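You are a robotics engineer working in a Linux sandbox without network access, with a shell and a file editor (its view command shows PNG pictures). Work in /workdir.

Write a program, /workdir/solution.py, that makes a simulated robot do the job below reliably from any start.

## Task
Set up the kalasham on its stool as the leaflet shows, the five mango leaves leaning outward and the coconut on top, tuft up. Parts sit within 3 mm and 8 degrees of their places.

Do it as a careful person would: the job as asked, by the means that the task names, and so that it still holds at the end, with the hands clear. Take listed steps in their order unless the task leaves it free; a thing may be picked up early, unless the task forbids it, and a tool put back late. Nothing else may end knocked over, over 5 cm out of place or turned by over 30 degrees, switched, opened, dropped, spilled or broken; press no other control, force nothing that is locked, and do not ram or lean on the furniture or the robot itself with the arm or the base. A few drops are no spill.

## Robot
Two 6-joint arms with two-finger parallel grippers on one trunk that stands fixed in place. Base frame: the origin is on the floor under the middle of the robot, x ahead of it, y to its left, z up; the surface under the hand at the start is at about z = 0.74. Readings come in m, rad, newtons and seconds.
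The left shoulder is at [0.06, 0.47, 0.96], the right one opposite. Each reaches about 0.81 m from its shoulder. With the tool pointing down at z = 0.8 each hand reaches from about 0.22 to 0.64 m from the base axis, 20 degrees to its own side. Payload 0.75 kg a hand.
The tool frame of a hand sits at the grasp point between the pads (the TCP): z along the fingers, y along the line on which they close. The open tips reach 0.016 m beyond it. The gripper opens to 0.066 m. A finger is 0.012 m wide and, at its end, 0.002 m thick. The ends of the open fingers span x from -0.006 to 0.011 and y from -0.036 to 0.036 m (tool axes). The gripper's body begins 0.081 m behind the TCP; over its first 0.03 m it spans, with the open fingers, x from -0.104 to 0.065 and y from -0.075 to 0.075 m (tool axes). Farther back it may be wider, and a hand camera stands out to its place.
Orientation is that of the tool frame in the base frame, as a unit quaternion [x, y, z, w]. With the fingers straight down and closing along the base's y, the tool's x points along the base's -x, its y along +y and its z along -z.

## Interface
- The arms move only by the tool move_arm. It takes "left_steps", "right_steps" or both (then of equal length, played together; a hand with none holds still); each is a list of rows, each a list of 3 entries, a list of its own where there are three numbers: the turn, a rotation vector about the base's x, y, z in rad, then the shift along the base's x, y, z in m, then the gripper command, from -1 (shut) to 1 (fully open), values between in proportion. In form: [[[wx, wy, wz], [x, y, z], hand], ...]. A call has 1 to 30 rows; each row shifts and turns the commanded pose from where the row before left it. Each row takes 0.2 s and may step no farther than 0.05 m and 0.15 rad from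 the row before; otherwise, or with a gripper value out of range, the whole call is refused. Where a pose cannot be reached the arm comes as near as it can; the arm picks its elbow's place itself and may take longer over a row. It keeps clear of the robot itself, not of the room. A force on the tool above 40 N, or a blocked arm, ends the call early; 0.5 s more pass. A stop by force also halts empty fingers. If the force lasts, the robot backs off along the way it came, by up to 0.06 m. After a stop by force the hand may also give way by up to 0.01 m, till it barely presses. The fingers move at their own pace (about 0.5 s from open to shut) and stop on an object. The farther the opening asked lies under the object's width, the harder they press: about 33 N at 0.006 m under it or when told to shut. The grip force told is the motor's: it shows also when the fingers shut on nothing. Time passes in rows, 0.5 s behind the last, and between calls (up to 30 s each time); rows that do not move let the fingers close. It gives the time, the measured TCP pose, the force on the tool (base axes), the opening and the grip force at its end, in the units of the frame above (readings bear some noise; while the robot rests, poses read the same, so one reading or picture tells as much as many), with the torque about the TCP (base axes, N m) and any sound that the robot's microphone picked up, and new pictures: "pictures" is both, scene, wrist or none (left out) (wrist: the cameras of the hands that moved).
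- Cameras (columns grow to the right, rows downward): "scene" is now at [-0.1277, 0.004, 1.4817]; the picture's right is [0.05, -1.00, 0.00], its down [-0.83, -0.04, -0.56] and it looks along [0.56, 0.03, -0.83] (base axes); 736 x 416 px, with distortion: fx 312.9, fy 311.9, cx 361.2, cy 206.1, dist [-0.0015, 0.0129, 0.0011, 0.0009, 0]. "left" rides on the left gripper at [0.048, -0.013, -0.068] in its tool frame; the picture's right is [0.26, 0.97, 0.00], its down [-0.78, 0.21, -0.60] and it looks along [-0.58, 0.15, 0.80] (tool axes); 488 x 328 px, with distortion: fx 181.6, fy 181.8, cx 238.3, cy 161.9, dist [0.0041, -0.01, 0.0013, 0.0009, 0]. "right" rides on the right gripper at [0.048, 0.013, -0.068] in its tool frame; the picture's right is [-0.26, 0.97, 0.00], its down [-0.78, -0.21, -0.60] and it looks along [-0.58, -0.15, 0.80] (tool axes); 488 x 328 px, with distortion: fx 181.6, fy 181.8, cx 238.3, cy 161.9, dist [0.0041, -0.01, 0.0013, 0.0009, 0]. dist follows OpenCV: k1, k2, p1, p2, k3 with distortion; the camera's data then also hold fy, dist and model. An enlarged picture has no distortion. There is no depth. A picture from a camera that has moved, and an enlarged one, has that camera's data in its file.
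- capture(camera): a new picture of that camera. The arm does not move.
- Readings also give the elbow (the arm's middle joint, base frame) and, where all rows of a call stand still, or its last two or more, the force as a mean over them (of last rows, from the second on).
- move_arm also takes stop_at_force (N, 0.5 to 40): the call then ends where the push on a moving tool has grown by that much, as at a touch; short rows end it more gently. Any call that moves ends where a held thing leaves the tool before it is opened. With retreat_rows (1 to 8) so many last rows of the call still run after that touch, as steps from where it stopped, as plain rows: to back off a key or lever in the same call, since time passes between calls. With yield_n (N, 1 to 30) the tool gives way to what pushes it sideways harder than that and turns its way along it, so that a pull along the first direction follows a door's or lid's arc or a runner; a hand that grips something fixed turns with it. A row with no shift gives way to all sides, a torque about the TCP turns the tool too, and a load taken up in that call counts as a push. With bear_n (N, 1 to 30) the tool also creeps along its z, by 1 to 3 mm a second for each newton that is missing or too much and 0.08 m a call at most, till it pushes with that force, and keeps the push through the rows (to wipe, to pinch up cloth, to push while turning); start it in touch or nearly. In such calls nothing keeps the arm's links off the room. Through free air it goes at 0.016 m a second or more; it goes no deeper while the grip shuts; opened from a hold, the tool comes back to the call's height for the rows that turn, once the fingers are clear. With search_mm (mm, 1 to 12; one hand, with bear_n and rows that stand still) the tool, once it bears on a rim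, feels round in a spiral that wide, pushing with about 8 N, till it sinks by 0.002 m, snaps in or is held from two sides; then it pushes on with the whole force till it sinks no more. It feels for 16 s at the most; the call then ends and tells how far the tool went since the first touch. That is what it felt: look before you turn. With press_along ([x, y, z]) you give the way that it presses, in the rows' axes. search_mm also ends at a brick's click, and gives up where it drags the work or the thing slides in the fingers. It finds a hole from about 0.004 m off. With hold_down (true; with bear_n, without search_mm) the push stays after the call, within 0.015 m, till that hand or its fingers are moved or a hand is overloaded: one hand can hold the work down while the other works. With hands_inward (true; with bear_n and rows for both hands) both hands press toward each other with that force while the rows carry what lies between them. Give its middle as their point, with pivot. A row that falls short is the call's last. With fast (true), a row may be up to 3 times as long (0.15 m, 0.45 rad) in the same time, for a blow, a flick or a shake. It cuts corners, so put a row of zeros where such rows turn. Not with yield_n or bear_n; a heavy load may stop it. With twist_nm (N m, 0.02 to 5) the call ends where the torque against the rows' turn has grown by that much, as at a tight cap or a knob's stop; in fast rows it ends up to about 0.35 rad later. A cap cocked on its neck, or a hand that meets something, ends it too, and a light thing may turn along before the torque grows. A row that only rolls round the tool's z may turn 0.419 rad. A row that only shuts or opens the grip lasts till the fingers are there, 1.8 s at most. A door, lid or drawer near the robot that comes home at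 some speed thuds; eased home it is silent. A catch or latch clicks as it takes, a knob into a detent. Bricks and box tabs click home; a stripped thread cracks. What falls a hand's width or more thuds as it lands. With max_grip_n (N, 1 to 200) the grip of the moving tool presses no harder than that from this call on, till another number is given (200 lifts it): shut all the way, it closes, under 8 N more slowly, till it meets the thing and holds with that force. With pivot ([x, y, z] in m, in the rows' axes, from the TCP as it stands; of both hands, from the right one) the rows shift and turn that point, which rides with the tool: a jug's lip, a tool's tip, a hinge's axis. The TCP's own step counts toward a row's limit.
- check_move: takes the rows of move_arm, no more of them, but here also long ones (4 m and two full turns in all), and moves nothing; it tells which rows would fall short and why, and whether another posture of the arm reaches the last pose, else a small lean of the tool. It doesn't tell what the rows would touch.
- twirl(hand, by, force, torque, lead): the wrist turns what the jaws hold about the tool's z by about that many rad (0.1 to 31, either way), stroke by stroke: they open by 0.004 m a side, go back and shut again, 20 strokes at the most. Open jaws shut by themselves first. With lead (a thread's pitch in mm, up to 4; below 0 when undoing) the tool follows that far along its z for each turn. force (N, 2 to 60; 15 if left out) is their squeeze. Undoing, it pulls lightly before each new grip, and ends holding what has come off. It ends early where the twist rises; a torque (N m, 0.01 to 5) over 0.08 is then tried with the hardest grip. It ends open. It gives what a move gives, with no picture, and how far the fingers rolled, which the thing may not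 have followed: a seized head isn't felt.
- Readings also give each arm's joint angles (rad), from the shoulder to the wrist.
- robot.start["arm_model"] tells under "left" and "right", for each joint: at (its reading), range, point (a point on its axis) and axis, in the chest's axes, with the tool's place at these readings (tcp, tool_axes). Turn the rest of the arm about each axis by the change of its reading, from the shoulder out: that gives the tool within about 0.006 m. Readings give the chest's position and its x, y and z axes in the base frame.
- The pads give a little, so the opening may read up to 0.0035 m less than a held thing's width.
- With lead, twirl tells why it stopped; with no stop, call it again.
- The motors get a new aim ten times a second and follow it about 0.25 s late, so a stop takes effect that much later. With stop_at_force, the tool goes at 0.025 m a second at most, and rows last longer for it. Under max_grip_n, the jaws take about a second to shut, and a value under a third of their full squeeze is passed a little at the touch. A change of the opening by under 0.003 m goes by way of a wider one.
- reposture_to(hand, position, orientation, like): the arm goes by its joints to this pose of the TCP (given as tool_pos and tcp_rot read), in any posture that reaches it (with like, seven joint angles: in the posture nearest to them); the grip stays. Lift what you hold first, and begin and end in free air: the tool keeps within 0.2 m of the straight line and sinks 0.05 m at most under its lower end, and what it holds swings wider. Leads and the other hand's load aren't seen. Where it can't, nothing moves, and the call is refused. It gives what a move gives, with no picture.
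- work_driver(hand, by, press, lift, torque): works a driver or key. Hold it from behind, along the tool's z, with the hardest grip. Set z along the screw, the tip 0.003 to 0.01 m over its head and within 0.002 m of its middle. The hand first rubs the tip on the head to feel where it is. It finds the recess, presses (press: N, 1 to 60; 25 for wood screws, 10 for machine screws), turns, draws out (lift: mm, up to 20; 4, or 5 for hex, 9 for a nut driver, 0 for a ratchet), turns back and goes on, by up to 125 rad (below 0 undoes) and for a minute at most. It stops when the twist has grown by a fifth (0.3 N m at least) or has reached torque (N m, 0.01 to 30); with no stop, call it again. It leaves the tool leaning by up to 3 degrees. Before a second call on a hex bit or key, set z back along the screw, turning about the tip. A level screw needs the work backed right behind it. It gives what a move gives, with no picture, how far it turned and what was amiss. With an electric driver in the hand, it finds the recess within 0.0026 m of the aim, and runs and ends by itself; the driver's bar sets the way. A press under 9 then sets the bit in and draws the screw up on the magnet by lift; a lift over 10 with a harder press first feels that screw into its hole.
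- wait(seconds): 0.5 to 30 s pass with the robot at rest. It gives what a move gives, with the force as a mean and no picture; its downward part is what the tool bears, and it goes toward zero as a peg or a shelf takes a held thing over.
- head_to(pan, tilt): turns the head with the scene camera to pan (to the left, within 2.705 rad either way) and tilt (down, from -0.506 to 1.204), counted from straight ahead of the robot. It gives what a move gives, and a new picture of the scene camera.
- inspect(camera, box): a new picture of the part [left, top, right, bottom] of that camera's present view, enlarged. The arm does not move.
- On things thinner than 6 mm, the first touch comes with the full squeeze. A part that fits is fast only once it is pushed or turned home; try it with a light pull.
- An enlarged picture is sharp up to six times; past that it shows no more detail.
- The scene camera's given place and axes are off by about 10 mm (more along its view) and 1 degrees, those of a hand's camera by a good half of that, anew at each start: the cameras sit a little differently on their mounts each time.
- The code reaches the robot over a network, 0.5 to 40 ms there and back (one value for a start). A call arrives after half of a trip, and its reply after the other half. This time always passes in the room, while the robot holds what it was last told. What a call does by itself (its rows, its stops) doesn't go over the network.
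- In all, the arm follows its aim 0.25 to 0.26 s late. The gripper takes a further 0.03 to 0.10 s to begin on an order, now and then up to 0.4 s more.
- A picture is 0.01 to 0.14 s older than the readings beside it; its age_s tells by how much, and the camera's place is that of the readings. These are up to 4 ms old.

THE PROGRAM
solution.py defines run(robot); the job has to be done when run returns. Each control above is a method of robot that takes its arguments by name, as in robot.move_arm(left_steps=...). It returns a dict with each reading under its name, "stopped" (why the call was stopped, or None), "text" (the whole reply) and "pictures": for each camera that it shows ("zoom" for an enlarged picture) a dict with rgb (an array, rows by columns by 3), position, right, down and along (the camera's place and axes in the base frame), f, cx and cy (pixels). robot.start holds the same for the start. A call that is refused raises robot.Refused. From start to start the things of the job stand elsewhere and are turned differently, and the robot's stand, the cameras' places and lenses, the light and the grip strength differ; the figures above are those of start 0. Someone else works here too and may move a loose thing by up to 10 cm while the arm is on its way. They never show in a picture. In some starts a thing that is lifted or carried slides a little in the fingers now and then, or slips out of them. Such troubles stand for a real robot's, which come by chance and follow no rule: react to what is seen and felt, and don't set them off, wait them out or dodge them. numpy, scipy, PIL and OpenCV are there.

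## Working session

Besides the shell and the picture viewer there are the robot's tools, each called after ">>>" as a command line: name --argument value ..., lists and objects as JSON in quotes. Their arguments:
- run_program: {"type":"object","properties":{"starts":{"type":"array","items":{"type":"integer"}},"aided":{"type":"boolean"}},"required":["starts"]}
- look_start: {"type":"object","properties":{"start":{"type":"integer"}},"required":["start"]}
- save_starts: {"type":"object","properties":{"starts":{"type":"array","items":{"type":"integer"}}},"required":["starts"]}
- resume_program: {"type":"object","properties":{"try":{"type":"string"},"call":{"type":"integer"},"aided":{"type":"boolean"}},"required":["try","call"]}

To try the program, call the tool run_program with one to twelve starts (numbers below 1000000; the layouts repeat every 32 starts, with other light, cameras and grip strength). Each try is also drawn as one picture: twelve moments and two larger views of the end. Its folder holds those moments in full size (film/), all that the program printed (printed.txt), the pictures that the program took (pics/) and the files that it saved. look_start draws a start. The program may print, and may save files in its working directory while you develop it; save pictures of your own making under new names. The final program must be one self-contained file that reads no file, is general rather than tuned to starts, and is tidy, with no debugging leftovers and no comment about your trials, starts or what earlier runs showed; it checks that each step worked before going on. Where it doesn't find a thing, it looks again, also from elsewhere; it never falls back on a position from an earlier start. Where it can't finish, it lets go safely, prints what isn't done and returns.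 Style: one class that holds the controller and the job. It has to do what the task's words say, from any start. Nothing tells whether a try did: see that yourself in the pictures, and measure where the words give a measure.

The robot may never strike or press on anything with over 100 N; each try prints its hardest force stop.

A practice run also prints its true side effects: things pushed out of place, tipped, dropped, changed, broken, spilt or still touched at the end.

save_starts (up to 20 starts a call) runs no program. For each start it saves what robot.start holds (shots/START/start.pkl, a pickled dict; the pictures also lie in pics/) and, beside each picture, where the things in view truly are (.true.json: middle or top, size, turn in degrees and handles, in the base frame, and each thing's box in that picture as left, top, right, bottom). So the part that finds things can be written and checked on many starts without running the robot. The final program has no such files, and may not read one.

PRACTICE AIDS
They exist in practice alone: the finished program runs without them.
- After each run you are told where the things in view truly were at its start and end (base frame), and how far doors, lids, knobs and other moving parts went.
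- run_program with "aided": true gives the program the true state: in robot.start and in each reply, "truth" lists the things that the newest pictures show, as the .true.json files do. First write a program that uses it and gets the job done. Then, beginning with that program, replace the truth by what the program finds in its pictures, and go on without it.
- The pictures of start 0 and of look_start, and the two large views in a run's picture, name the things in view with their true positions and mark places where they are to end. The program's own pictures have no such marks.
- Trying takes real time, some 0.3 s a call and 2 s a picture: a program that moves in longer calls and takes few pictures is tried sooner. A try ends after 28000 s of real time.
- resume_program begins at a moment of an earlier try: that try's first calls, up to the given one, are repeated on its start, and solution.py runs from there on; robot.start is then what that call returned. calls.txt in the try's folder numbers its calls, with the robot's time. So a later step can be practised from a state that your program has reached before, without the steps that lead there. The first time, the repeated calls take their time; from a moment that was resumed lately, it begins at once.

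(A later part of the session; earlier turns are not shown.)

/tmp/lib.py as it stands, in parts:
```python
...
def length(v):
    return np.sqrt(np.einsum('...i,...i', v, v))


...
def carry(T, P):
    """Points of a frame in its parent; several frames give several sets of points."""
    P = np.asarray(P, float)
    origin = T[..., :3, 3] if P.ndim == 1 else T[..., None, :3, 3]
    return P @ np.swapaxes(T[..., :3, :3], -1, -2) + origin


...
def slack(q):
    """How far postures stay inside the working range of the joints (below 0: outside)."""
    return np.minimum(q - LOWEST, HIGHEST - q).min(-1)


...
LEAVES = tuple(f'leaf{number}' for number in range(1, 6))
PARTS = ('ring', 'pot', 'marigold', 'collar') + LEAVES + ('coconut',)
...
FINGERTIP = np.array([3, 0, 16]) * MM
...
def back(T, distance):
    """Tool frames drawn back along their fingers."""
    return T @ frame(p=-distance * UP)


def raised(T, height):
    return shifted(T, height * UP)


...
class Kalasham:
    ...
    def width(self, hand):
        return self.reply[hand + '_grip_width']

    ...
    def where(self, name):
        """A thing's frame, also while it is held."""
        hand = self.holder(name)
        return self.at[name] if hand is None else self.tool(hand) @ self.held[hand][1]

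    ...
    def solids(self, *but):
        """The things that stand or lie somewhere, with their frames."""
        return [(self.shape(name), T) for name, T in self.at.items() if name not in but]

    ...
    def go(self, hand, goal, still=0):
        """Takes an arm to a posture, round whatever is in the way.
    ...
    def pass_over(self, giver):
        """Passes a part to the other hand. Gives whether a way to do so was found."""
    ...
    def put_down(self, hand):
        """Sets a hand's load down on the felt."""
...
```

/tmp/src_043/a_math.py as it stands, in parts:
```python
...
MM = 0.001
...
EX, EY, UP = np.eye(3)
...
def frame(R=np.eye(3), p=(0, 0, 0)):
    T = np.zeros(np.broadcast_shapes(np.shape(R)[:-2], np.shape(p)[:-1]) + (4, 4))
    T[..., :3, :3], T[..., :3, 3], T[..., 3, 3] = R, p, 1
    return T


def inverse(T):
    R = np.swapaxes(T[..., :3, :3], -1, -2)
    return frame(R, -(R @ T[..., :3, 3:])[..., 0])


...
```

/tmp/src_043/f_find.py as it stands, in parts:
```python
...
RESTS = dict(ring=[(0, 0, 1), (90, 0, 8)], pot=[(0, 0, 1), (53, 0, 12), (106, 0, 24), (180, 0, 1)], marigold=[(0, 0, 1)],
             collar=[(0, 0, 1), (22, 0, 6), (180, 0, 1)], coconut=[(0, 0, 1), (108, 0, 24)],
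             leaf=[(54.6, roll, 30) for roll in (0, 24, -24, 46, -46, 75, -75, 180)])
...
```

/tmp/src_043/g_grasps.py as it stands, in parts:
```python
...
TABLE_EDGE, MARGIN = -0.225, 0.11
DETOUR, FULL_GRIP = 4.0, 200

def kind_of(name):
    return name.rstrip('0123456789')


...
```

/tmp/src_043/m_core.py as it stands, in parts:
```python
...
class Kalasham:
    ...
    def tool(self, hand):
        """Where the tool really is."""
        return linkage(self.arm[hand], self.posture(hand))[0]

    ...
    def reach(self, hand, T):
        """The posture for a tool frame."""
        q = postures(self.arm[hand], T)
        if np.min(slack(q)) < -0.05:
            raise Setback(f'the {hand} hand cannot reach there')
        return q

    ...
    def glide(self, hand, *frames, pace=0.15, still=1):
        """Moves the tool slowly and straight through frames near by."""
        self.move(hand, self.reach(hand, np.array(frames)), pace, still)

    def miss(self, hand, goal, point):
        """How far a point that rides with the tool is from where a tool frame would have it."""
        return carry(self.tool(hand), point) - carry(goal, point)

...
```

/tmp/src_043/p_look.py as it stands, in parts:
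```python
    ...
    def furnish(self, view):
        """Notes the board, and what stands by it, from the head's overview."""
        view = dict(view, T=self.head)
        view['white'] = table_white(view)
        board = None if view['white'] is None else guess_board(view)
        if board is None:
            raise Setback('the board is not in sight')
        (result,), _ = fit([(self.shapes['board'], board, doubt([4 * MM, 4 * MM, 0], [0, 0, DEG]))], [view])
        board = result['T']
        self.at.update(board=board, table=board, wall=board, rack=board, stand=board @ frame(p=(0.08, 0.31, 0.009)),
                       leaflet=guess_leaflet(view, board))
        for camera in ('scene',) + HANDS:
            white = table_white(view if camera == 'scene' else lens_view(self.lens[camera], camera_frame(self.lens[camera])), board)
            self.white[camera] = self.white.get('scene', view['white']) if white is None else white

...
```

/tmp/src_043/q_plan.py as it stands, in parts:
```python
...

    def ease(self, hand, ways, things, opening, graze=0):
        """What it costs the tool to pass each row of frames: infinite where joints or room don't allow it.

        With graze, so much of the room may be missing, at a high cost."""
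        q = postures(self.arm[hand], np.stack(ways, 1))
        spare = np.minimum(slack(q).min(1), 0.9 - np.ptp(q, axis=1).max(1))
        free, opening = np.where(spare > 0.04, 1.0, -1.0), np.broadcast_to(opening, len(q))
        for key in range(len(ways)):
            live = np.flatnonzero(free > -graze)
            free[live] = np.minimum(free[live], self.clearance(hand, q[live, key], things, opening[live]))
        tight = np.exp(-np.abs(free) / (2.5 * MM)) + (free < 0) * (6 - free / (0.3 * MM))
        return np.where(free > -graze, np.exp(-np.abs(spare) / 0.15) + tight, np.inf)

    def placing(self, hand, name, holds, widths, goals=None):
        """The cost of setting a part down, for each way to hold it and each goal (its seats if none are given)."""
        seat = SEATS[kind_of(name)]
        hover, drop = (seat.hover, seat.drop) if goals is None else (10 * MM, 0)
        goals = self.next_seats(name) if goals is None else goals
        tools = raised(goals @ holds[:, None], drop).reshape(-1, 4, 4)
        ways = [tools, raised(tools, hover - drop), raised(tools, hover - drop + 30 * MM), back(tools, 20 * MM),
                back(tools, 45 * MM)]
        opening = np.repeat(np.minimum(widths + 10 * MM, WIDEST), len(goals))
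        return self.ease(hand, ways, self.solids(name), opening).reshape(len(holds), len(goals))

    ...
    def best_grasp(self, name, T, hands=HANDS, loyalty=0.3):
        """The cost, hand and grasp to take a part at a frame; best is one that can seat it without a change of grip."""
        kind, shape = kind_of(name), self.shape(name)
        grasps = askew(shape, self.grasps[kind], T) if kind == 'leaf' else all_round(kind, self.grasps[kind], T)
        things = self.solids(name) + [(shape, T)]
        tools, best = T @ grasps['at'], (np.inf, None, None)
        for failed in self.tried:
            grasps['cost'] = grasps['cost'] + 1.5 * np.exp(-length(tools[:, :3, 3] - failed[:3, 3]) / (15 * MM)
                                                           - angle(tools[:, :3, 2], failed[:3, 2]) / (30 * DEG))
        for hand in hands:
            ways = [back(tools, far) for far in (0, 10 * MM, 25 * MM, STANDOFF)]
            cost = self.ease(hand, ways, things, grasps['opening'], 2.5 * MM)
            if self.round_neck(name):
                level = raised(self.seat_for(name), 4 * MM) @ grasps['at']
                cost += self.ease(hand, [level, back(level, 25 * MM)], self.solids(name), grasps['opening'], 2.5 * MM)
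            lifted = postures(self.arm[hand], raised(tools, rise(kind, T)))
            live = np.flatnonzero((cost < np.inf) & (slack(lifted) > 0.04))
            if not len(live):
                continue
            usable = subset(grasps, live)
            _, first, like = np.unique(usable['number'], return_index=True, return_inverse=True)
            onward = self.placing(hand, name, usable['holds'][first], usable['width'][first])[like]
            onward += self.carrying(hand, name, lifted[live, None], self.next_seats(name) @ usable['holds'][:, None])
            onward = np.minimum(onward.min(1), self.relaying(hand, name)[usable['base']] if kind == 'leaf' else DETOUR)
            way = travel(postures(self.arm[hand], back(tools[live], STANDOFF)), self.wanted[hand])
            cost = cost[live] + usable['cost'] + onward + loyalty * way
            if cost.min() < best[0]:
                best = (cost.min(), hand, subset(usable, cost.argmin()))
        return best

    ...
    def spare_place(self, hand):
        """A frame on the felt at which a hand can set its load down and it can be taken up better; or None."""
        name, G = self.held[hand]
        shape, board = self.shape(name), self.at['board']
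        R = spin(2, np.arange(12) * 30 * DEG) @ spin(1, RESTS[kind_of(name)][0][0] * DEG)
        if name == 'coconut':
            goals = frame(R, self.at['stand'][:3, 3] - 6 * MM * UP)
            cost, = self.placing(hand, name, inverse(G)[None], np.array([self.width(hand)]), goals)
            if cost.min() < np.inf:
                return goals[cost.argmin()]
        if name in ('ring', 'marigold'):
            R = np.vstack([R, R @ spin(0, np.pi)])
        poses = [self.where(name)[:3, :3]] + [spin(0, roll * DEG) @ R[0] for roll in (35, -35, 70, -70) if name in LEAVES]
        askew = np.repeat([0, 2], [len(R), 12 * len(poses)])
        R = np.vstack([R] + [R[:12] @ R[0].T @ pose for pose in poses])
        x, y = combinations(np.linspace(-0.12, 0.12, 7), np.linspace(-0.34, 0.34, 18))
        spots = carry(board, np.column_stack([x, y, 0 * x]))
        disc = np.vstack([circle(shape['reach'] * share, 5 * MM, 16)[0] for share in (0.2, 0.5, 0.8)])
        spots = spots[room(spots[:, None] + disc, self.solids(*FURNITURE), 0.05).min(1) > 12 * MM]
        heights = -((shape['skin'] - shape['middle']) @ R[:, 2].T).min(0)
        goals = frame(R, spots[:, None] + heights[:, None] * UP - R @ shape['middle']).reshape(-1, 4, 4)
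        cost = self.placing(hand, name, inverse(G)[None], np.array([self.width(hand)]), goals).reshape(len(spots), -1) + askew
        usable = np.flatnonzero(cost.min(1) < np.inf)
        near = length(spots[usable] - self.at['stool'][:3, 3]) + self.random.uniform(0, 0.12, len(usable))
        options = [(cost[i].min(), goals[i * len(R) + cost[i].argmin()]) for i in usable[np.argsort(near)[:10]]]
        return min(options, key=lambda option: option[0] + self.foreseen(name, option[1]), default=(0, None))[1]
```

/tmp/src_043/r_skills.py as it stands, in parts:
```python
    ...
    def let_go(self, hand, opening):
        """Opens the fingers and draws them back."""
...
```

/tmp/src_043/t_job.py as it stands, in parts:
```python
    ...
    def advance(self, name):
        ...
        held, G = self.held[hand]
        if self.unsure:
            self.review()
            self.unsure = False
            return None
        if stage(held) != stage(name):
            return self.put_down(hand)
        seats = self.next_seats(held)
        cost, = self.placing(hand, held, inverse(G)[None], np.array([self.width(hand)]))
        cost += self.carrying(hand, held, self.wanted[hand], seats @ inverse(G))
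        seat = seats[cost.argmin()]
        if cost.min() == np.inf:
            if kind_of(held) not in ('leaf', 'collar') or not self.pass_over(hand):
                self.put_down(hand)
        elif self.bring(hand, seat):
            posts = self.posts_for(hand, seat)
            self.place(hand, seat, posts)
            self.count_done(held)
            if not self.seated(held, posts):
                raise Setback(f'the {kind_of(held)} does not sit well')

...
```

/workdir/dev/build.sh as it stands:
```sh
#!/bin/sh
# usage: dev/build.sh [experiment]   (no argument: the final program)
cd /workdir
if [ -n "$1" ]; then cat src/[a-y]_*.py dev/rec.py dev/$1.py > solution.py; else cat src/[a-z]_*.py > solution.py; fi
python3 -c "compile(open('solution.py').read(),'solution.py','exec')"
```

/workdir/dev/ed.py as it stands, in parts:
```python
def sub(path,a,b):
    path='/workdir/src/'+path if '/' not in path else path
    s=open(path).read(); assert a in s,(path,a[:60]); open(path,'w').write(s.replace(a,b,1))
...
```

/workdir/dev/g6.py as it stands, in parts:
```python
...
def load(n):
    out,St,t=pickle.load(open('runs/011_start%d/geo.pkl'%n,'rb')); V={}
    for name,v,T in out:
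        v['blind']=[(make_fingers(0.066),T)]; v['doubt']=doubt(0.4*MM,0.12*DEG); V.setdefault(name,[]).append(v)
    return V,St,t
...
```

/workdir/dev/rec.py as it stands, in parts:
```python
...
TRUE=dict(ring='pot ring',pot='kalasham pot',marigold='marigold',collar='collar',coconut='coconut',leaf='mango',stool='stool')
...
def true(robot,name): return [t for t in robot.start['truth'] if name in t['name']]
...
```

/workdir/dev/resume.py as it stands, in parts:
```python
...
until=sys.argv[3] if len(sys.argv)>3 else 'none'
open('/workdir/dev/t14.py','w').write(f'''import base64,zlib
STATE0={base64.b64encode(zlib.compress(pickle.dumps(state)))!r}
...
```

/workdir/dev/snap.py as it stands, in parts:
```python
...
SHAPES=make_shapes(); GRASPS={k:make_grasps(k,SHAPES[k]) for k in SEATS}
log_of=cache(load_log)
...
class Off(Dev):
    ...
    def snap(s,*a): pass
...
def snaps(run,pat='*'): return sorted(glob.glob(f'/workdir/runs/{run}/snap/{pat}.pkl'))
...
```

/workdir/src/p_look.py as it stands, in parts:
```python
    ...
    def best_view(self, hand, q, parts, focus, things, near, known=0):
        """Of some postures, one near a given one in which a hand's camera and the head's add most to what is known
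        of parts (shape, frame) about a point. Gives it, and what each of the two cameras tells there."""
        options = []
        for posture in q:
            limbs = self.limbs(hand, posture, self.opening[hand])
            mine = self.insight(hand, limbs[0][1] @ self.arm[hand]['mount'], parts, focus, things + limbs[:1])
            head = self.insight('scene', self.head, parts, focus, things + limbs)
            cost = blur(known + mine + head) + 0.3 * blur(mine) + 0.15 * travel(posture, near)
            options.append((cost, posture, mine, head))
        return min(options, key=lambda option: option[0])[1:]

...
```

```bash
cd /workdir && sed -n 215,330p src/f_find.py; cat dev/v3.py; awk '$1>=488 && $1<=512' runs/043_start1009/log.txt | cut -c1-150 | grep -v "fit collar" | head -40
```

```text
    P = carry(T, shape['blade'][::3] if 'blade' in shape else shape['sparse'])
    P = P[in_picture(view, project(view, P))]
    for other, at in before(view, shape, T, view['blind']):
        P = P[~hidden(other, at, P, view['T'][:3, 3], -MM, 2 * MM)]
    share = shade(view, kind, P)
    return max(share, 0.5 * (sample(view['hsv'][2], project(view, P)[None]) < 26).mean()) if len(P) > 5 else share


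def facing(view, shape, T):
    """How well a solid's colour shows in a view: 1, or less for a leaf that is seen edge on."""
    if 'spine' not in shape:
        return 1.0
    toward = unit(into(T, view['T'][:3, 3]) - shape['spine'])
    return np.clip(np.abs((toward * np.cross(EY, shape['along'])).sum(1)).mean() / 0.3 - 0.3, 0.05, 1)


def rated(kind, shape, result, views):
    """A fit with its "worth": how well the edges and the colour in the views agree with it."""
    T = result['T']
    weights = [count * facing(view, shape, T) for view, (_, count) in zip(views, result['per_view'])]
    colours = [fill(view, kind, shape, T) if kind in COLOURS else 1 for view in views]
    colour = np.average(colours + [0.7], weights=weights + [5])
    return dict(result, worth=result['match'] * np.sqrt(colour) * min(result['count'] / 40, 1))


def best_turn(shape, T, turns, views):
    """The best fit among turns of a solid about its axis."""
    spread = doubt(0.7 * MM, DEG) + np.outer(*[np.r_[0, 0, 0, T[:3, 2]]] * 2) * 3 * DEG
    return max((fit([(shape, T @ frame(spin(2, a * DEG)), spread)], views, False)[0][0] for a in turns),
               key=lambda result: result['match'])


def distinct(shape, candidates, count):
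    """The best guesses that differ from each other."""
    picked = []
    for score, T in sorted(candidates, key=lambda item: -item[0]):
        if score < 0.2 or len(picked) == count or (picked and score < 0.65 * picked[0][0]):
            break
        apart = [gap(T @ frame(p=shape['middle']), other @ frame(p=shape['middle'])) for _, other in picked]
        if all(far > 15 * MM or turn > 20 * DEG for far, turn in apart):
            picked.append((score, T))
    return [T for _, T in picked]


def likeliest(views, kind, shape, frames, surfaces, set_down=True):
    """The best fit from some guesses, or None. Guesses made in the first view alone are set down on the surfaces."""
    results = []
    for T in frames:
        # A leaf stands upright only in a slot of the rack.
        ground = surfaces[:2] if kind == 'leaf' and T[2, 2] > 0.97 else surfaces
        ray = unit(carry(T, shape['middle']) - views[0]['T'][:3, 3])
        T = lowered(shape, T, ray, ground) if set_down else T
        for spread in (doubt(2.5 * MM, 7 * DEG), doubt(1.5 * MM, 3 * DEG)):
            (result,), moved = fit([(shape, T, spread)], views, spread[0, 0] > 2 * MM or len(views) > 1)
            T = lowered(shape, result['T'], ray, ground) if len(views) == 1 else result['T']
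        if kind == 'collar':
            result = best_turn(shape, T, np.arange(0, 72, 9), moved)
            T = result['T']
        result = rated(kind, shape, dict(result, T=T), moved)
        floating = (T - lowered(shape, T, -UP, ground))[2, 3]
        likely = np.interp(floating / MM, [-12, -5, 4, 12], [0.6, 1, 1, 0.85]) * (1 if kind == 'leaf' or abs(T[2, 2]) > 0.85 else 0.92)
        results.append(dict(result, worth=result['worth'] * likely))
        if results[-1]['worth'] > 0.68 and kind != 'leaf':
            break
    return max(results, key=lambda result: result['worth'], default=None)


def find(views, kind, shape, count, known, ground, board, level, near, former, least, blanks):
    """The best fits of up to so many things of a kind that lie at a level, sought in the first view and checked in all.

    With near, only within a hand's width of that place; never at the blank places. Former frames are tried too."""
    view, found, tried = views[0], [], []
    while sum(result['worth'] > 0.55 or kind != 'leaf' for result in found) < count and len(tried) < 12:
        things = list(known) + [(shape, result['T']) for result in found]
        spots, like, shown = patches(view, kind, shape, things, board, level)
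        spots = [patch for patch in spots if all(length(patch['spot'] - spot) > 10 * MM for spot in tried)
                 and all(length(patch['spot'] - spot) > 40 * MM for spot in blanks)]
        if near is not None:
            spots = sorted([patch for patch in spots if length(patch['spot'] - near) < 0.14],
                           key=lambda patch: length(patch['spot'] - near) - np.sqrt(patch['area']))
        spots = spots[:1 if kind == 'leaf' else 8]
        if not spots:
            break
        tried += [patch['spot'] for patch in spots]
        candidates = [guess for patch in spots for guess in guesses(view, kind, shape, patch, like, shown)]
        frames = [T for T in former if kind != 'leaf' or length(carry(T, shape['middle']) - spots[0]['spot']) < 0.04]
        if kind == 'leaf':
            frames += [T for T in board @ SLOTS if shade(dict(view, leaf=like), kind, carry(T, shape['blade'])) > 0.5]
        else:
            frames += distinct(shape, [guess for guess in candidates if guess[1][2, 2] > 0.99], 1)
        frames += distinct(shape, [guess for guess in candidates if kind == 'leaf' or guess[1][2, 2] < 0.99], 4)
        veiled = [dict(each, blind=each['blind'] + things) for each in views]
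        result = likeliest(veiled, kind, shape, frames, ground)
        if kind == 'leaf' and len(views) > 1 and (result is None or result['worth'] < 0.7):
            frames = distinct(shape, propped_guesses(veiled, shape, spots[0]['spot']), 4)
            results = [result, likeliest(veiled, kind, shape, frames, ground, set_down=False)]
            result = max(filter(None, results), key=lambda result: result['worth'], default=None)
        if kind != 'leaf' and result is not None and 0.25 < result['worth'] < 0.6:
            frames = distinct(shape, other_rests(veiled, kind, shape, result['T']), 3)
            results = [result, likeliest(veiled, kind, shape, frames, ground, set_down=False)]
            result = max(filter(None, results), key=lambda result: result['worth'])
        if result is None or result['worth'] < least * (0.3 if kind == 'leaf' and len(views) == 1 else 1):
            continue
        taken = [(carry(T, shape['middle']), 12 * MM) for other, T in things if other is shape]
        taken += [(spot, 20 * MM) for spot in blanks]
        if all(length(carry(result['T'], shape['middle']) - spot) > apart for spot, apart in taken):
            found.append(result)
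    return sorted(found, key=lambda result: -result['worth'])[:count]


from snap import *
import tools
_l=tools.likeliest
def lk(views,kind,shape,frames,surfaces,set_down=True):
    for T in frames:
        r=_l(views,kind,shape,[T],surfaces,set_down); d=lambda T:'tilt %3.0f dir %4.0f'%(angle(T[:3,2],UP)/DEG,bearing(T[:3,2])/DEG)
        print('   ',d(T),'->',d(r['T']),'%.2f'%r['worth'],' '.join('%.2f/%d'%x for x in r['per_view']))
    return _l(views,kind,shape,frames,surfaces,set_down)
tools.likeliest=lk
for f in sys.argv[1:]:
    k,(views,kind,near)=restore(f,loud=True,draw=False); print(f,kind,len(views))
    k.see([k.unpacked(v) for v in views],kind,near)
 493  886s   fit leaf3 0.64 0.31/9 0.71/39 0.68/76 0.87/54 moved 8.0mm 5.2° 
 494  890s   settle x1 [-0.1  0.1  1.2]
 499  897s   fit leaf3 0.67 0.88/36 0.79/41 0.84/57 0.65/72 moved 1.4mm 1.2° 
 501  902s   settle x2 [0.1 0.3 0.2]
 506  908s   fit leaf3 0.66 0.90/37 0.71/40 0.71/72 0.75/55 moved 1.1mm 0.3° 
 506  908s SETBACK Setback: the right hand cannot reach there.
 510  915s   load leaf3 0.57 0.78/42 0.00/0 tries 1 shift [-1.9 -0.3  0.8] turn [-2.  2. -2.] w 1.2 
 510  915s review
 511  915s   fit stool 0.73 0.73/119 moved 3.8mm 0.0° 
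 511  915s   posts 2
```

```bash
cd /workdir && export OMP_NUM_THREADS=1 OPENBLAS_NUM_THREADS=1 && cat > /tmp/e1.py <<'E'
import sys; sys.path.insert(0,'/workdir/dev')
from ed import *
sub('src/f_find.py','coconut=[(0, 0, 1), (108, 0, 24)]','coconut=[(0, 0, 1), (40, 0, 8), (108, 0, 24)]')
sub('src/q_plan.py','''    def ease(self, hand, ways, things, opening, graze=0):
        """What it costs the tool to pass each row of frames: infinite where joints or room don't allow it.

        With graze, so much of the room may be missing, at a high cost."""''','''    def ease(self, hand, ways, things, opening, graze=0, reserve=RESERVE):
        """What it costs the tool to pass each row of frames: infinite where joints or room don't allow it.

        The joints keep a reserve of their range. With graze, so much of the room may be missing, at a high cost."""''')
sub('src/q_plan.py','np.where(spare > 0.04, 1.0, -1.0)','np.where(spare > reserve, 1.0, -1.0)')
sub('src/q_plan.py','np.exp(-np.abs(spare) / 0.15) + tight','np.exp(-np.maximum(spare, -1) / 0.15) + tight')
sub('src/q_plan.py','def placing(self, hand, name, holds, widths, goals=None):','def placing(self, hand, name, holds, widths, goals=None, reserve=RESERVE):')
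sub('src/q_plan.py','return self.ease(hand, ways, self.solids(name), opening).reshape','return self.ease(hand, ways, self.solids(name), opening, 0, reserve).reshape')
sub('src/q_plan.py','(slack(lifted) > 0.04))','(slack(lifted) > RESERVE))')
sub('src/q_plan.py','''            onward = np.minimum(onward.min(1), self.relaying''','''            onward = onward.min(1) + 1.5 * self.balks[name, hand]
            onward = np.minimum(onward, self.relaying''')
sub('src/q_plan.py','''        if name == 'coconut':
            goals = frame(R, self.at['stand'][:3, 3] - 6 * MM * UP)
            cost, = self.placing(hand, name, inverse(G)[None], np.array([self.width(hand)]), goals)
            if cost.min() < np.inf:
                return goals[cost.argmin()]
''','''        options = []
        if name == 'coconut':
            goals = frame(R, self.at['stand'][:3, 3] - 6 * MM * UP)
            cost, = self.placing(hand, name, inverse(G)[None], np.array([self.width(hand)]), goals)
            if cost.min() < np.inf:
                options.append((cost.min() - 0.7, goals[cost.argmin()]))
''')
sub('src/q_plan.py','''        options = [(cost[i].min(), goals[i * len(R)''','''        options += [(cost[i].min(), goals[i * len(R)''')
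sub('src/g_grasps.py','DETOUR, FULL_GRIP = 4.0, 200','DETOUR, FULL_GRIP, RESERVE = 4.0, 200, 0.04')
sub('src/t_job.py','''        cost, = self.placing(hand, held, inverse(G)[None], np.array([self.width(hand)]))
''','''        self.attempts += 1
        reserve = -0.015 if held == 'coconut' and self.attempts < 3 else RESERVE
        cost, = self.placing(hand, held, inverse(G)[None], np.array([self.width(hand)]), None, reserve)
''')
sub('src/t_job.py','''        if cost.min() == np.inf:
            if kind_of(held) not in ('leaf', 'collar') or not self.pass_over(hand):
                self.put_down(hand)
''','''        if cost.min() == np.inf or self.attempts > 4:
            if kind_of(held) not in ('leaf', 'collar') or not self.pass_over(hand):
                self.balks[held, hand] += self.planned[held] == hand
                self.put_down(hand)
''')
E
echo; grep -n "^import\|^from" src/a_math.py
```

```text
2:from collections import namedtuple
3:from contextlib import suppress
4:from functools import cache
6:import cv2
7:import numpy as np
8:from scipy.interpolate import CubicSpline, PchipInterpolator
9:from scipy.ndimage import distance_transform_edt, gaussian_filter1d, label, maximum_filter1d
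10:from scipy.optimize import least_squares
11:from scipy.spatial import ConvexHull, cKDTree
12:from scipy.spatial.transform import Rotation
```

```bash
cd /workdir && export OMP_NUM_THREADS=1 OPENBLAS_NUM_THREADS=1 && python3 - <<'E'
s=open('/tmp/e1.py').read()
s=s.replace("""sub('src/q_plan.py','''            onward = np.minimum(onward.min(1), self.relaying''','''            onward = onward.min(1) + 1.5 * self.balks[name, hand]
            onward = np.minimum(onward, self.relaying''')""","""sub('src/q_plan.py','''usable['cost'] + onward + loyalty * way''','''usable['cost'] + onward + loyalty * way + 1.2 * min(self.balks[name, hand], 2)''')""")
s=s.replace("self.balks[held, hand] += self.planned[held] == hand","self.balks[held, hand] += 1")
s+='''
sub('src/a_math.py','from collections import namedtuple','from collections import Counter, namedtuple')
sub('src/m_core.py',"""        self.done, self.latest, self.placings = [], None, dict.fromkeys(PARTS, 0)
""","""        self.done, self.latest, self.placings = [], None, Counter()
        self.attempts, self.balks = 0, Counter()
""")
sub('src/r_skills.py',"""        self.opening[hand] = grasp['opening']
        self.go(hand, self.reach(hand, back(tool, 45 * MM)), still=2)""","""        self.opening[hand], self.attempts = grasp['opening'], 0
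        self.go(hand, self.reach(hand, back(tool, 45 * MM)), still=2)""")
sub('src/r_skills.py',"""        self.glide(hand, raised(tool, -MM), still=2)
        self.let_go(hand, self.width(hand) + 10 * MM)
""","""        self.glide(hand, raised(tool, -MM), still=2)
        if self.miss(hand, tool, FINGERTIP)[2] > 2 * MM:
            # It has met the ground early: the hand stops pressing before it lets go.
            self.glide(hand, raised(self.tool(hand), -MM), still=2)
        self.let_go(hand, self.width(hand) + (24 if name == 'coconut' else 10) * MM)
""")
sub('dev/snap.py','k.clearings=0;','k.clearings=0; k.attempts=0; k.balks=Counter();')
'''
open('/tmp/e1.py','w').write(s)
E
python3 /tmp/e1.py; python3 dev/v3.py runs/043_start1010/snap/0674_see.pkl runs/043_start1010/snap/0805_see.pkl; grep -h -A1 "^ *[0-9]* *[0-9]*s place .* coconut" runs/043*/log.txt | head -3; for f in runs/043*/log.txt; do grep -A8 "place .* coconut" $f | grep -m1 "fit coconut" | cut -c1-110; done
```

```text
runs/043_start1010/snap/0674_see.pkl coconut 2
    tilt   1 dir -157 -> tilt  11 dir   80 0.39 0.61/124 0.31/156
    tilt   0 dir    0 -> tilt   5 dir    8 0.36 0.60/124 0.25/159
    tilt  40 dir -135 -> tilt  39 dir -142 0.73 0.86/150 0.83/140
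    tilt  40 dir   90 -> tilt  32 dir   74 0.33 0.54/146 0.23/147
    tilt  40 dir  135 -> tilt  30 dir  113 0.34 0.43/141 0.36/160
    tilt 108 dir   60 -> tilt 104 dir   63 0.27 0.33/139 0.41/152
  see coconut left ['coconut 0.80 ']
runs/043_start1010/snap/0805_see.pkl coconut 2
    tilt   0 dir -152 -> tilt   7 dir   69 0.40 0.59/128 0.31/159
    tilt   0 dir    0 -> tilt   6 dir   33 0.37 0.53/126 0.30/157
    tilt  40 dir -135 -> tilt  31 dir -129 0.71 0.66/142 0.82/143
    tilt  40 dir   90 -> tilt  31 dir   67 0.36 0.59/148 0.25/145
    tilt  40 dir  135 -> tilt  31 dir  116 0.34 0.50/146 0.29/159
    tilt 108 dir -120 -> tilt  92 dir -118 0.29 0.40/136 0.41/155
  see coconut left ['coconut 0.71 ']
 593 1119s place left coconut
 596 1133s   settle x3 [-0.3  0.3 -0.9]
--
 604 1154s   fit coconut 0.45 0.28/32 0.49/94 0.65/64 moved 1.8mm 3.4° 
 667 1235s   fit coconut 0.63 0.64/110 0.63/35 0.69/119 moved 0.8mm 1.9° 
 667 1246s   fit coconut 0.71 0.51/28 0.78/41 0.80/76 moved 0.7mm 0.9° 
 593 1128s   fit coconut 0.60 0.46/56 0.77/87 moved 1.0mm 3.5° 
 742 1385s   fit coconut 0.74 0.71/30 0.78/35 0.85/47 moved 0.8mm 0.2° 
 741 1445s   fit coconut 0.51 0.45/121 0.69/125 moved 1.6mm 2.0° 
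 672 1199s   fit coconut 0.57 0.58/51 0.92/35 0.49/74 moved 1.9mm 0.4° 
 674 1227s   fit coconut 0.57 0.53/95 0.71/30 0.64/65 moved 1.9mm 0.5° 
 588 1048s   fit coconut 0.63 0.30/24 0.52/38 0.80/116 moved 1.8mm 2.9° 
 661 1209s   fit coconut 0.67 0.72/58 0.71/107 moved 1.6mm 1.6° 
 613 1111s   fit coconut 0.55 0.61/109 0.74/37 0.37/50 moved 1.4mm 1.0° 
```

```bash
cd /workdir && export OMP_NUM_THREADS=1 OPENBLAS_NUM_THREADS=1 && cat > /tmp/q5.py <<'E'
import sys,json,glob; import numpy as np
np.set_printoptions(precision=4,suppress=True)
for f in sorted(glob.glob('/workdir/shots/*/pics/*scene.true.json')):
    t=json.load(open(f)); t=t if isinstance(t,list) else t.get('things',t)
    b=[x for x in t if 'board' in x['name']]; c=[x for x in t if 'coconut' in x['name']]
    if b and c and abs(c[0]['centre'][2]-.82)<.0015:
        a=np.radians(b[0].get('turn',b[0].get('yaw',-90))+90); R=np.array([[np.cos(a),np.sin(a)],[-np.sin(a),np.cos(a)]])
        print(f[15:19],R@(np.array(c[0]['centre'])-b[0]['centre'])[:2],c[0]['centre'][2],c[0].get('tilt'),np.degrees(a))
print(b[0])
E
python3 /tmp/q5.py; python3 - <<'E'
import sys; sys.path.insert(0,'/workdir/dev')
from snap import *
for f in sorted(glob.glob('/workdir/runs/042*')):
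    s=sorted(glob.glob(f+'/snap/*advance*'))
    st,a,tr=pickle.load(open(s[0],'rb')); b=[x for x in tr if 'board' in x['name']]; so=[x for x in tr if 'stool' in x['name']]
    L=log_of(f); tr=L[0][2]['truth']; b=[x for x in tr if 'board' in x['name']]; so=[x for x in tr if 'stool' in x['name']]
    print(f[-3:],((st['at']['board'][:2,3]+st['gauge'][:2]-b[0]['centre'][:2])*1000).round(1),(st['gauge'][:2]*1000).round(1))
E
```

```text
19/p [0.085 0.31 ] 0.82 0 0.0
211/ [0.085 0.31 ] 0.82 0 0.0
{'name': 'red felt board', 'centre': [0.5, -0.06, 0.753], 'size': [0.78, 0.32, 0.026], 'yaw': -91.0, 'tilt': 0, 'foot_top_z': [0.74, 0.766], 'box': [267, 179, 494, 247]}
416 [-0.7 -0.2] [-5.3  2.3]
417 [ 0.3 -1. ] [-6.8  4.3]
419 [ 0.8 -0.7] [-3.8  3.5]
420 [ 0.1 -1.4] [-4.5  2.3]
422 [ 0.6 -1.7] [-3.2  4.4]
427 [-0.4 -1.7] [ 3.7 -3.5]
431 [-0.4 -1.1] [-2.7 -1.9]
436 [ 0.4 -1.1] [-0.  -1.4]
437 [ 1.1 -1.2] [ 1.1 -1.9]
438 [ 0.6 -1.3] [-4.7 -0.8]
440 [-1.2 -1.4] [ 0.9 -1.1]
441 [ 0.1 -0.3] [-2.  -3.9]
```

```bash
cd /workdir && export OMP_NUM_THREADS=1 OPENBLAS_NUM_THREADS=1 && sed -i 's/frame(p=(0.08, 0.31, 0.009))/frame(p=(0.085, 0.311, 0.009))/' src/p_look.py && for f in runs/043*/log.txt; do echo -n "${f:14:4} "; grep "SEATED \(ring\|pot\|marigold\|collar\|coconut\)" $f | sed 's/.*s \(NOT \)\?SEATED/\1/' | tr '\n' ' '; echo; done; cat > /tmp/q6.py <<'E'
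import sys; sys.path.insert(0,'/workdir/dev')
from snap import *
# vision error against the truth (aided runs), relative to the stool, of parts on the stack
E={}
for f in snaps('04[02]_*','*advance')+snaps('039_*','*advance')+snaps('04[02]_*','*review')+snaps('039_*','*review'):
    st,a,tr=pickle.load(open(f,'rb')); so=[x for x in tr if 'stool' in x['name']]
    if not so or not st['done']: continue
    n=st['done'][-1]
    if n in LEAVES or n not in st['at']: continue
    t=[x for x in tr if TRUE[n] in x['name']]
    if not t: continue
    true=(np.array(t[0]['centre'])-so[0]['centre'])[:2]; est=(carry(st['at'][n],SHAPES[n]['middle'])-st['at']['stool'][:3,3])[:2]
    if length(true)<.006: E.setdefault(n,{})[f[:30]]=np.r_[true,est,est-true]*1000
for n,e in E.items():
    e=np.array(list(e.values())); print(n,len(e),'true,est,err',e.mean(0).round(2),e.std(0).round(2))
E
python3 /tmp/q6.py; cat src/o_calib.py
```

```text
1000  ring [ 0.3 -0.5]  pot [-0.7 -0.2] NOT  marigold [ 2.9 -1.9]  collar [-1.2 -0.9]  coconut [ 0.  -2.2] 
1001  ring [ 0.1 -0.8]  pot [-0.3  0.1]  marigold [-1.3 -0.2]  collar [-0.1 -1. ]  coconut [-0.7 -2.4] 
1002  ring [-0.7  0.6]  pot [-0.1 -0.9]  marigold [ 0.2 -1.1]  collar [-0.7 -1.2]  coconut [-0.4 -2.6] 
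1003  ring [-0.1 -0.9]  pot [-0.1 -0.6]  marigold [-0.5  0.4]  collar [-0.6 -0.4]  coconut [-0.5 -0.9] 
1004  ring [-0.1 -1.1]  pot [-0.9 -0.1]  marigold [-1.1  0.2]  collar [-0.7 -1.8]  coconut [-0.3 -3.2] 
1005  ring [-0.2  0.6]  pot [-0.3 -0.3]  marigold [-0.2  0.3]  collar [-0.4 -0.9]  coconut [-2.4  0.1] 
1006  ring [-0.  -0.8]  pot [ 0.3 -0.6]  marigold [1.  1.3]  collar [-0.8 -0.2]  coconut [-1.6  0.7] 
1007  ring [-0.2  1.1]  pot [-0.3 -0.3] NOT  marigold [ 2.4 -2.3]  collar [ 0.2 -0.4]  coconut [-0.5 -1.7] 
1008  ring [-0.3 -1.1]  pot [-0.2  0.6]  marigold [0.2 0.8]  collar [-1.5 -0.4]  coconut [ 0.  -2.5] 
1009  ring [-0.4 -0.9]  pot [-1.  -0.4]  marigold [-0.9  0.7]  collar [-1.7 -0.2] NOT  coconut [-2.4  1.2] 
1010  ring [-0.5 -0.7]  pot [-1.   0.3]  marigold [ 0.1 -0.6]  collar [-0.3 -1.8] 
1011  ring [-0.1  1.1]  pot [-0.8  0. ]  marigold [-0.9 -0.3] NOT  collar [-1.1 -1.1]  coconut [-1. -2.] 
ring 21 true,est,err [-0.43  0.05 -0.05  0.05  0.38  0.01] [0.66 0.95 0.53 0.64 0.63 0.64]
pot 17 true,est,err [-0.47 -0.18 -0.2  -0.14  0.27  0.04] [0.61 0.92 0.63 0.61 0.61 0.44]
marigold 17 true,est,err [-0.53 -0.41 -0.04 -0.48  0.49 -0.06] [1.24 1.09 1.02 1.48 0.81 1.04]
collar 17 true,est,err [-0.47 -0.82 -0.29 -0.61  0.18  0.22] [1.24 0.86 1.46 0.47 1.12 0.55]
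coconut 15 true,est,err [-0.73 -1.6  -0.88 -1.43 -0.15  0.17] [1.34 1.14 0.99 1.04 0.84 0.46]
    # ------------------------------------------------------------ calibration

    def telling_postures(self, hand, count):
        """Postures whose views of the stool tell most about an arm's errors."""
        stool = self.at['stool']
        q = self.viewpoints(hand, stool[:3, 3], 0.19, 0.3, 35 * DEG, 3000)
        q = q[(np.abs(q[:, 3]) < 2.2) & (np.abs(q[:, 5]) < 2.6)][:250]
        q = q[self.clearance(hand, q, self.obstacles(hand) + [(make_block((400, 600, 75)), frame(p=(0.55, 0, 0.8)))]) > 0.012]

        def sights(errors):
            arm = make_arm(hand, self.mount[hand], errors * ERROR_SPREAD)
            P = into(linkage(arm, q)[0] @ arm['mount'], stool_dots(stool)[::4])
            return (P[..., :2] / P[..., 2:]).reshape(len(q), -1)

        size = len(ERROR_SPREAD)
        J = np.stack([sights(0.01 * step) - sights(0 * step) for step in np.eye(size)], -1) / (0.01 * 0.002)
        gains, known, chosen = np.swapaxes(J, 1, 2) @ J, np.eye(size), []
        for _ in range(count):
            worth = np.linalg.slogdet(known + gains)[1]
            worth[chosen] = -np.inf
            chosen.append(worth.argmax())
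            known = known + gains[chosen[-1]]
        return list(q[chosen])

    def calibrate(self):
        """Learns from the stool's dots how the arms and cameras differ from what their readings say."""
        head = camera_frame(self.lens['scene'])
        sightings = []

        def sight(camera, leeway):
            stool = self.at['stool']
            view = self.look(camera, carry(stool, box_skin(0, np.array([55 * MM + leeway] * 2 + [MM]), 1)))
            found = match_dots(view, stool, 2 * leeway)
            if found is not None:
                sightings.append((view, *found))
                self.arm, self.head, self.at['stool'], misfit = calibrated(sightings, self.mount, head, stool)
            return found is not None

        if not sight('scene', 10 * MM):
            return False
        for hand in HANDS:
            seen = 0
            for _ in range(3):
                todo = self.telling_postures(hand, 8 - seen)
                while todo:
                    q = todo.pop(int(np.argmin(travel(np.array(todo), self.posture(hand)))))
                    with suppress(Setback):
                        self.go(hand, q, still=3)
                        seen += sight(hand, (30 if seen < 3 else 12) * MM)
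                if seen >= 7:
                    break
            self.rest(hand)
            if seen < 5:
                return False
        return True
```

```bash
cd /workdir && cp -r src /tmp/src_044a && dev/build.sh && awk '{n=length($0); if(n>120) a++; if(n>125) b++; if(n>130) c++} END{print NR,a,b,c}' solution.py; awk 'length($0)>120{print FILENAME":"FNR": "$0}' src/*.py | cut -c5-
```

```text
2822 42 16 6
c_solids.py:47:     return dict(distance=distance, edges=edges, skin=skin, sparse=sparse, middle=middle, reach=length(skin - middle).max(),
c_solids.py:180:     outline = [(inner, -half), (outer - bevel, -half), (outer, bevel - half), (outer, half - bevel), (outer - bevel, half),
c_solids.py:183:     return lathe(np.array(outline) * MM, np.array(creases) * MM, [np.array([(outer, 2 - half), (outer, half - 2)]) * MM])
c_solids.py:239: FINGER = np.array([(x, y, z) for xs, ys, z in (((-3, 9), (0, 2), 16), ((-29, 35), (2, 25), -52), ((-30, 33), (2, 27), -81))
f_find.py:7: RESTS = dict(ring=[(0, 0, 1), (90, 0, 8)], pot=[(0, 0, 1), (53, 0, 12), (106, 0, 24), (180, 0, 1)], marigold=[(0, 0, 1)],
f_find.py:15:     """The colour of the bare table in a view, or None if little of it shows; with no board, that of its lighter part."""
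f_find.py:38:                   * np.clip((saturation - least) / 0.12 + 0.5, 0, 1) * np.clip(value / 14 - 0.6, 0, 1)).astype(np.float32)
f_find.py:123:             cv2.circle(taken, np.clip(uv, -999, 9999).astype(int).tolist(), int(3.5 * MM * view['f'] / depth) + 1, 1, -1)
f_find.py:135:         if (np.abs(into(board, spot)[:2]) < [0.45, 0.61]).all() and area > ((7 if kind == 'leaf' else 20) * MM * scale) ** 2:
f_find.py:275:         likely = np.interp(floating / MM, [-12, -5, 4, 12], [0.6, 1, 1, 0.85]) * (1 if kind == 'leaf' or abs(T[2, 2]) > 0.85 else 0.92)
g_grasps.py:55:     rim, *tilts = dict(ring=(35, 9), pot=(0, 16, 34), marigold=(44, 17, 28), collar=(32, 10), coconut=(0, 16)).get(name, (0,))
g_grasps.py:72:         return [((32.5 - abs(lean) / 40, lean * (0.115 + abs(lean) / 420), 5), EX, -UP, (lean,), (7, 4), 5 + abs(lean) / 10,
g_grasps.py:83:         return [((44.5, 0, 28), EX, -UP, leans, (6, 3.5), 9, 0), ((44.5, 0, 28), EY, -UP, leans + (55,), (6, 3.5), 14.4, 4.5),
g_grasps.py:84:                 ((21.4, 0, 6), EX, UP, leans[:5], (6, 3.5), 3, 1), (45 * between + 17.5 * UP, UP, -between, leans[:3], (6,), 3, 1)]
g_grasps.py:86:         return [((0, 0, 119), EY, -UP, range(0, 46, 15), (11, 7), 28, 0), ((0, 0, 117), EY, -UP, range(60, 151, 15), (12, 8), 28, 0)]
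g_grasps.py:89:              ((0, 0, 7), EX, UP, range(-100, 101, 20), (5,), 3, 1.5), ((0, 0, 7), EY, EX, range(135, 346, 15), (5,), 8, 1.5)]
g_grasps.py:166:                        width=np.where(rolls, 2 * MM, grasps['width']), opening=grasps['opening'] + faces * np.abs(skew) * 0.35 * MM),
m_core.py:184:         return dict(mosaic([self.look('scene', box=np.r_[corner, corner + tile]) for corner in corners]), doubt=doubt(0, 0))
n_route.py:39:         return [(self.shape(held[0]), self.where(held[0])) for held in self.held.values() if held and held[0] not in but]
n_route.py:52:             free = np.minimum(free, room(carry(T @ carried[1], self.shape(carried[0])['sparse']), things).min(-1) - 4 * MM)
o_calib.py:8:         q = q[self.clearance(hand, q, self.obstacles(hand) + [(make_block((400, 600, 75)), frame(p=(0.55, 0, 0.8)))]) > 0.012]
p_look.py:60:         """Notes the loose parts of a kind that views show, in place of those they should have shown. Gives their names."""
p_look.py:70:         found = find(views, kind, self.shapes[kind], len(missing), known + self.loads(), ground, self.at['board'], level,
p_look.py:100:             white = table_white(view if camera == 'scene' else lens_view(self.lens[camera], camera_frame(self.lens[camera])), board)
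p_look.py:160:             others = [thing for thing in self.solids(*FURNITURE) if length(carry(thing[1], thing[0]['middle']) - spot) > 0.04]
p_look.py:181:         """Looks for a part that isn't where it was: with the head, then with the hands on the stool and along the table."""
q_plan.py:69:             self.crowds.update({i: crowding(grasps, grasps['at'][i], grasps['width'][i]) for i in good if i not in self.crowds})
q_plan.py:70:             self.relays[hand] = np.min([np.full(len(direct), DETOUR + 2)] + [direct[i] + self.crowds[i] for i in good], 0)
q_plan.py:134:         mine, theirs = postures(self.arm[giver], frames @ giving), postures(self.arm[taker], frames[:, None] @ grasps['at'])
q_plan.py:141:             if (total[i, j] + self.ease(taker, [taking, back(taking, STANDOFF)], self.solids() + self.limbs(giver, mine[i])[2:], WIDEST)
q_plan.py:159:         poses = [self.where(name)[:3, :3]] + [spin(0, roll * DEG) @ R[0] for roll in (35, -35, 70, -70) if name in LEAVES]
q_plan.py:168:         cost = self.placing(hand, name, inverse(G)[None], np.array([self.width(hand)]), goals).reshape(len(spots), -1) + askew
r_skills.py:18:         worth, = self.measure({name: doubt(3 * MM, 4 * DEG)}, [dict(own, doubt=doubt(0, 0)), dict(head, doubt=VIEW_DOUBT[1])])
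r_skills.py:65:             if hand == looker and travel(postures(self.arm[hand], back(seen @ grasp['at'], STANDOFF)), self.wanted[hand]) < 0.25:
r_skills.py:124:             return blur(self.insight('scene', self.head, [(self.shape(name), T)], carry(T, self.shape(name)['middle']), limbs))
r_skills.py:150:             spread = swinging(tool, carry(T, shape['middle']), dict(coconut=5, leaf=3).get(kind_of(name), 2) * MM, 7 * DEG)
r_skills.py:166:         way = [raised(turned(seat, tilt, seat[:3, 3]), (6 + 44 * np.sin(length(tilt))) * MM) @ grasp['at'] for tilt in tilts]
r_skills.py:285:                 if not stacked or length(self.offset(name)) < (1.2 + 0.2 * attempt) * (1.5 if name == 'coconut' else 1) * MM:
s_nudge.py:63:             met = (np.abs((skin - centre) @ across - aside[:, None]) < 5 * MM) & (skin[:, 2] - centre[2] > high[:, None] + 2 * MM)
s_nudge.py:69:                 cost = self.ease(hand, [first, raised(first, 15 * MM), raised(first, 35 * MM)], things + [(shape, T)], 0)
t_job.py:24:         if name in ROUND and self.at[name][2, 2] < 0.5 and self.best_grasp(name, self.at[name], loyalty=0)[0] > DETOUR + 1.5:
t_job.py:95:             results, _ = fit([(self.shape(name), T, doubt(MM, 1.5 * DEG)) for name, T in zip(crown, frames)], views, False)
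```

```bash
cd /workdir && sed -n 45,49p src/c_solids.py; sed -n 178,184p src/c_solids.py; sed -n 237,242p src/c_solids.py; sed -n 12,40p src/f_find.py; sed -n 139,144p src/q_plan.py; head -20 src/a_math.py
```

```text
    middle = (skin.min(0) + skin.max(0)) / 2
    sparse = skin[np.unique(np.rint(skin / (9 * MM)) @ [1e6, 1e3, 1], return_index=True)[1]]
    return dict(distance=distance, edges=edges, skin=skin, sparse=sparse, middle=middle, reach=length(skin - middle).max(),
                corners=box_skin(middle, skin.max(0) - middle, 9.0))

def make_ring(outer=35.0, inner=30.0, half=11.0, bevel=1.2):
    """The origin is in its middle."""
    outline = [(inner, -half), (outer - bevel, -half), (outer, bevel - half), (outer, half - bevel), (outer - bevel, half),
               (inner, half)]
    creases = [(inner, -half), (inner, half), (outer, bevel - half), (outer, half - bevel)]
    return lathe(np.array(outline) * MM, np.array(creases) * MM, [np.array([(outer, 2 - half), (outer, half - 2)]) * MM])


# The gripper's parts in the tool's frame, in mm. A finger's y counts from its pad.
FINGER = np.array([(x, y, z) for xs, ys, z in (((-3, 9), (0, 2), 16), ((-29, 35), (2, 25), -52), ((-30, 33), (2, 27), -81))
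                   for x in xs for y in ys]) * MM
FINGER_FACES = np.unique(ConvexHull(FINGER).equations.round(6), axis=0)
HOUSING = np.array([((0, 0, -94), (24, 76, 13)), ((48, 0, -78), (17, 23, 13)), ((-65, 0, -124), (39, 24, 24)),


def table_white(view, board=None):
    """The colour of the bare table in a view, or None if little of it shows; with no board, that of its lighter part."""
    height, width = view['rgb'].shape[:2]
    uv = np.column_stack(combinations(np.arange(0, width, 6), np.arange(0, height, 6)))
    rgb, spots = view['rgb'][uv[:, 1], uv[:, 0]].astype(float), on_plane(view, uv, TABLE)
    if board is None:
        bare = (np.abs(spots - WORK_AREA.mean(0)) < np.ptp(WORK_AREA, axis=0) / 2).T[:2].all(0)
        bare &= rgb.min(1) > np.percentile(rgb[bare].min(1), 65)
    else:
        x, y, _ = np.abs(into(board, spots)).T
        bare = ((x > 0.17) | (y > 0.4)) & (x < 0.23) & (y < 0.5)
    bare &= (rgb.min(1) > 0.5 * rgb.max(1)) & (rgb.min(1) > 45) & (rgb.max(1) < 250)
    return np.median(rgb[bare] / rgb[bare, 1:2], 0) if bare.sum() > 40 else None


def likeness(view, kind):
    """How well each pixel's colour suits a kind of thing, from 0 to 1."""
    if kind in view:
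        return view[kind]
    if 'hsv' not in view:
        rgb = cv2.GaussianBlur(view['rgb'], (0, 0), 0.8) / np.float32(view['white'])
        view['hsv'] = cv2.split(cv2.cvtColor(rgb, cv2.COLOR_RGB2HSV))
    (hue, saturation, value), (middle, half, least) = view['hsv'], COLOURS[kind]
    view[kind] = (np.clip((half - np.abs(wrap(hue - middle, 360))) / (0.4 * half) + 0.5, 0, 1)
                  * np.clip((saturation - least) / 0.12 + 0.5, 0, 1) * np.clip(value / 14 - 0.6, 0, 1)).astype(np.float32)
    return view[kind]

            grasp, tool = subset(grasps, j), frames[i:i + 1] @ giving
            taking = frames[i:i + 1] @ grasp['at']
            if (total[i, j] + self.ease(taker, [taking, back(taking, STANDOFF)], self.solids() + self.limbs(giver, mine[i])[2:], WIDEST)
                    + self.ease(giver, [tool, back(tool, STANDOFF)], self.solids(), WIDEST))[0] < np.inf:
                return mine[i], grasp
        return None
"""Sets up the kalasham on its stool: pot ring, pot, marigold ring, leaf collar, five leaves, coconut."""
from collections import Counter, namedtuple
from contextlib import suppress
from functools import cache

import cv2
import numpy as np
from scipy.interpolate import CubicSpline, PchipInterpolator
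from scipy.ndimage import distance_transform_edt, gaussian_filter1d, label, maximum_filter1d
from scipy.optimize import least_squares
from scipy.spatial import ConvexHull, cKDTree
from scipy.spatial.transform import Rotation

MM = 0.001
DEG = np.pi / 180
EX, EY, UP = np.eye(3)


# ---------------------------------------------------------------- frames
```

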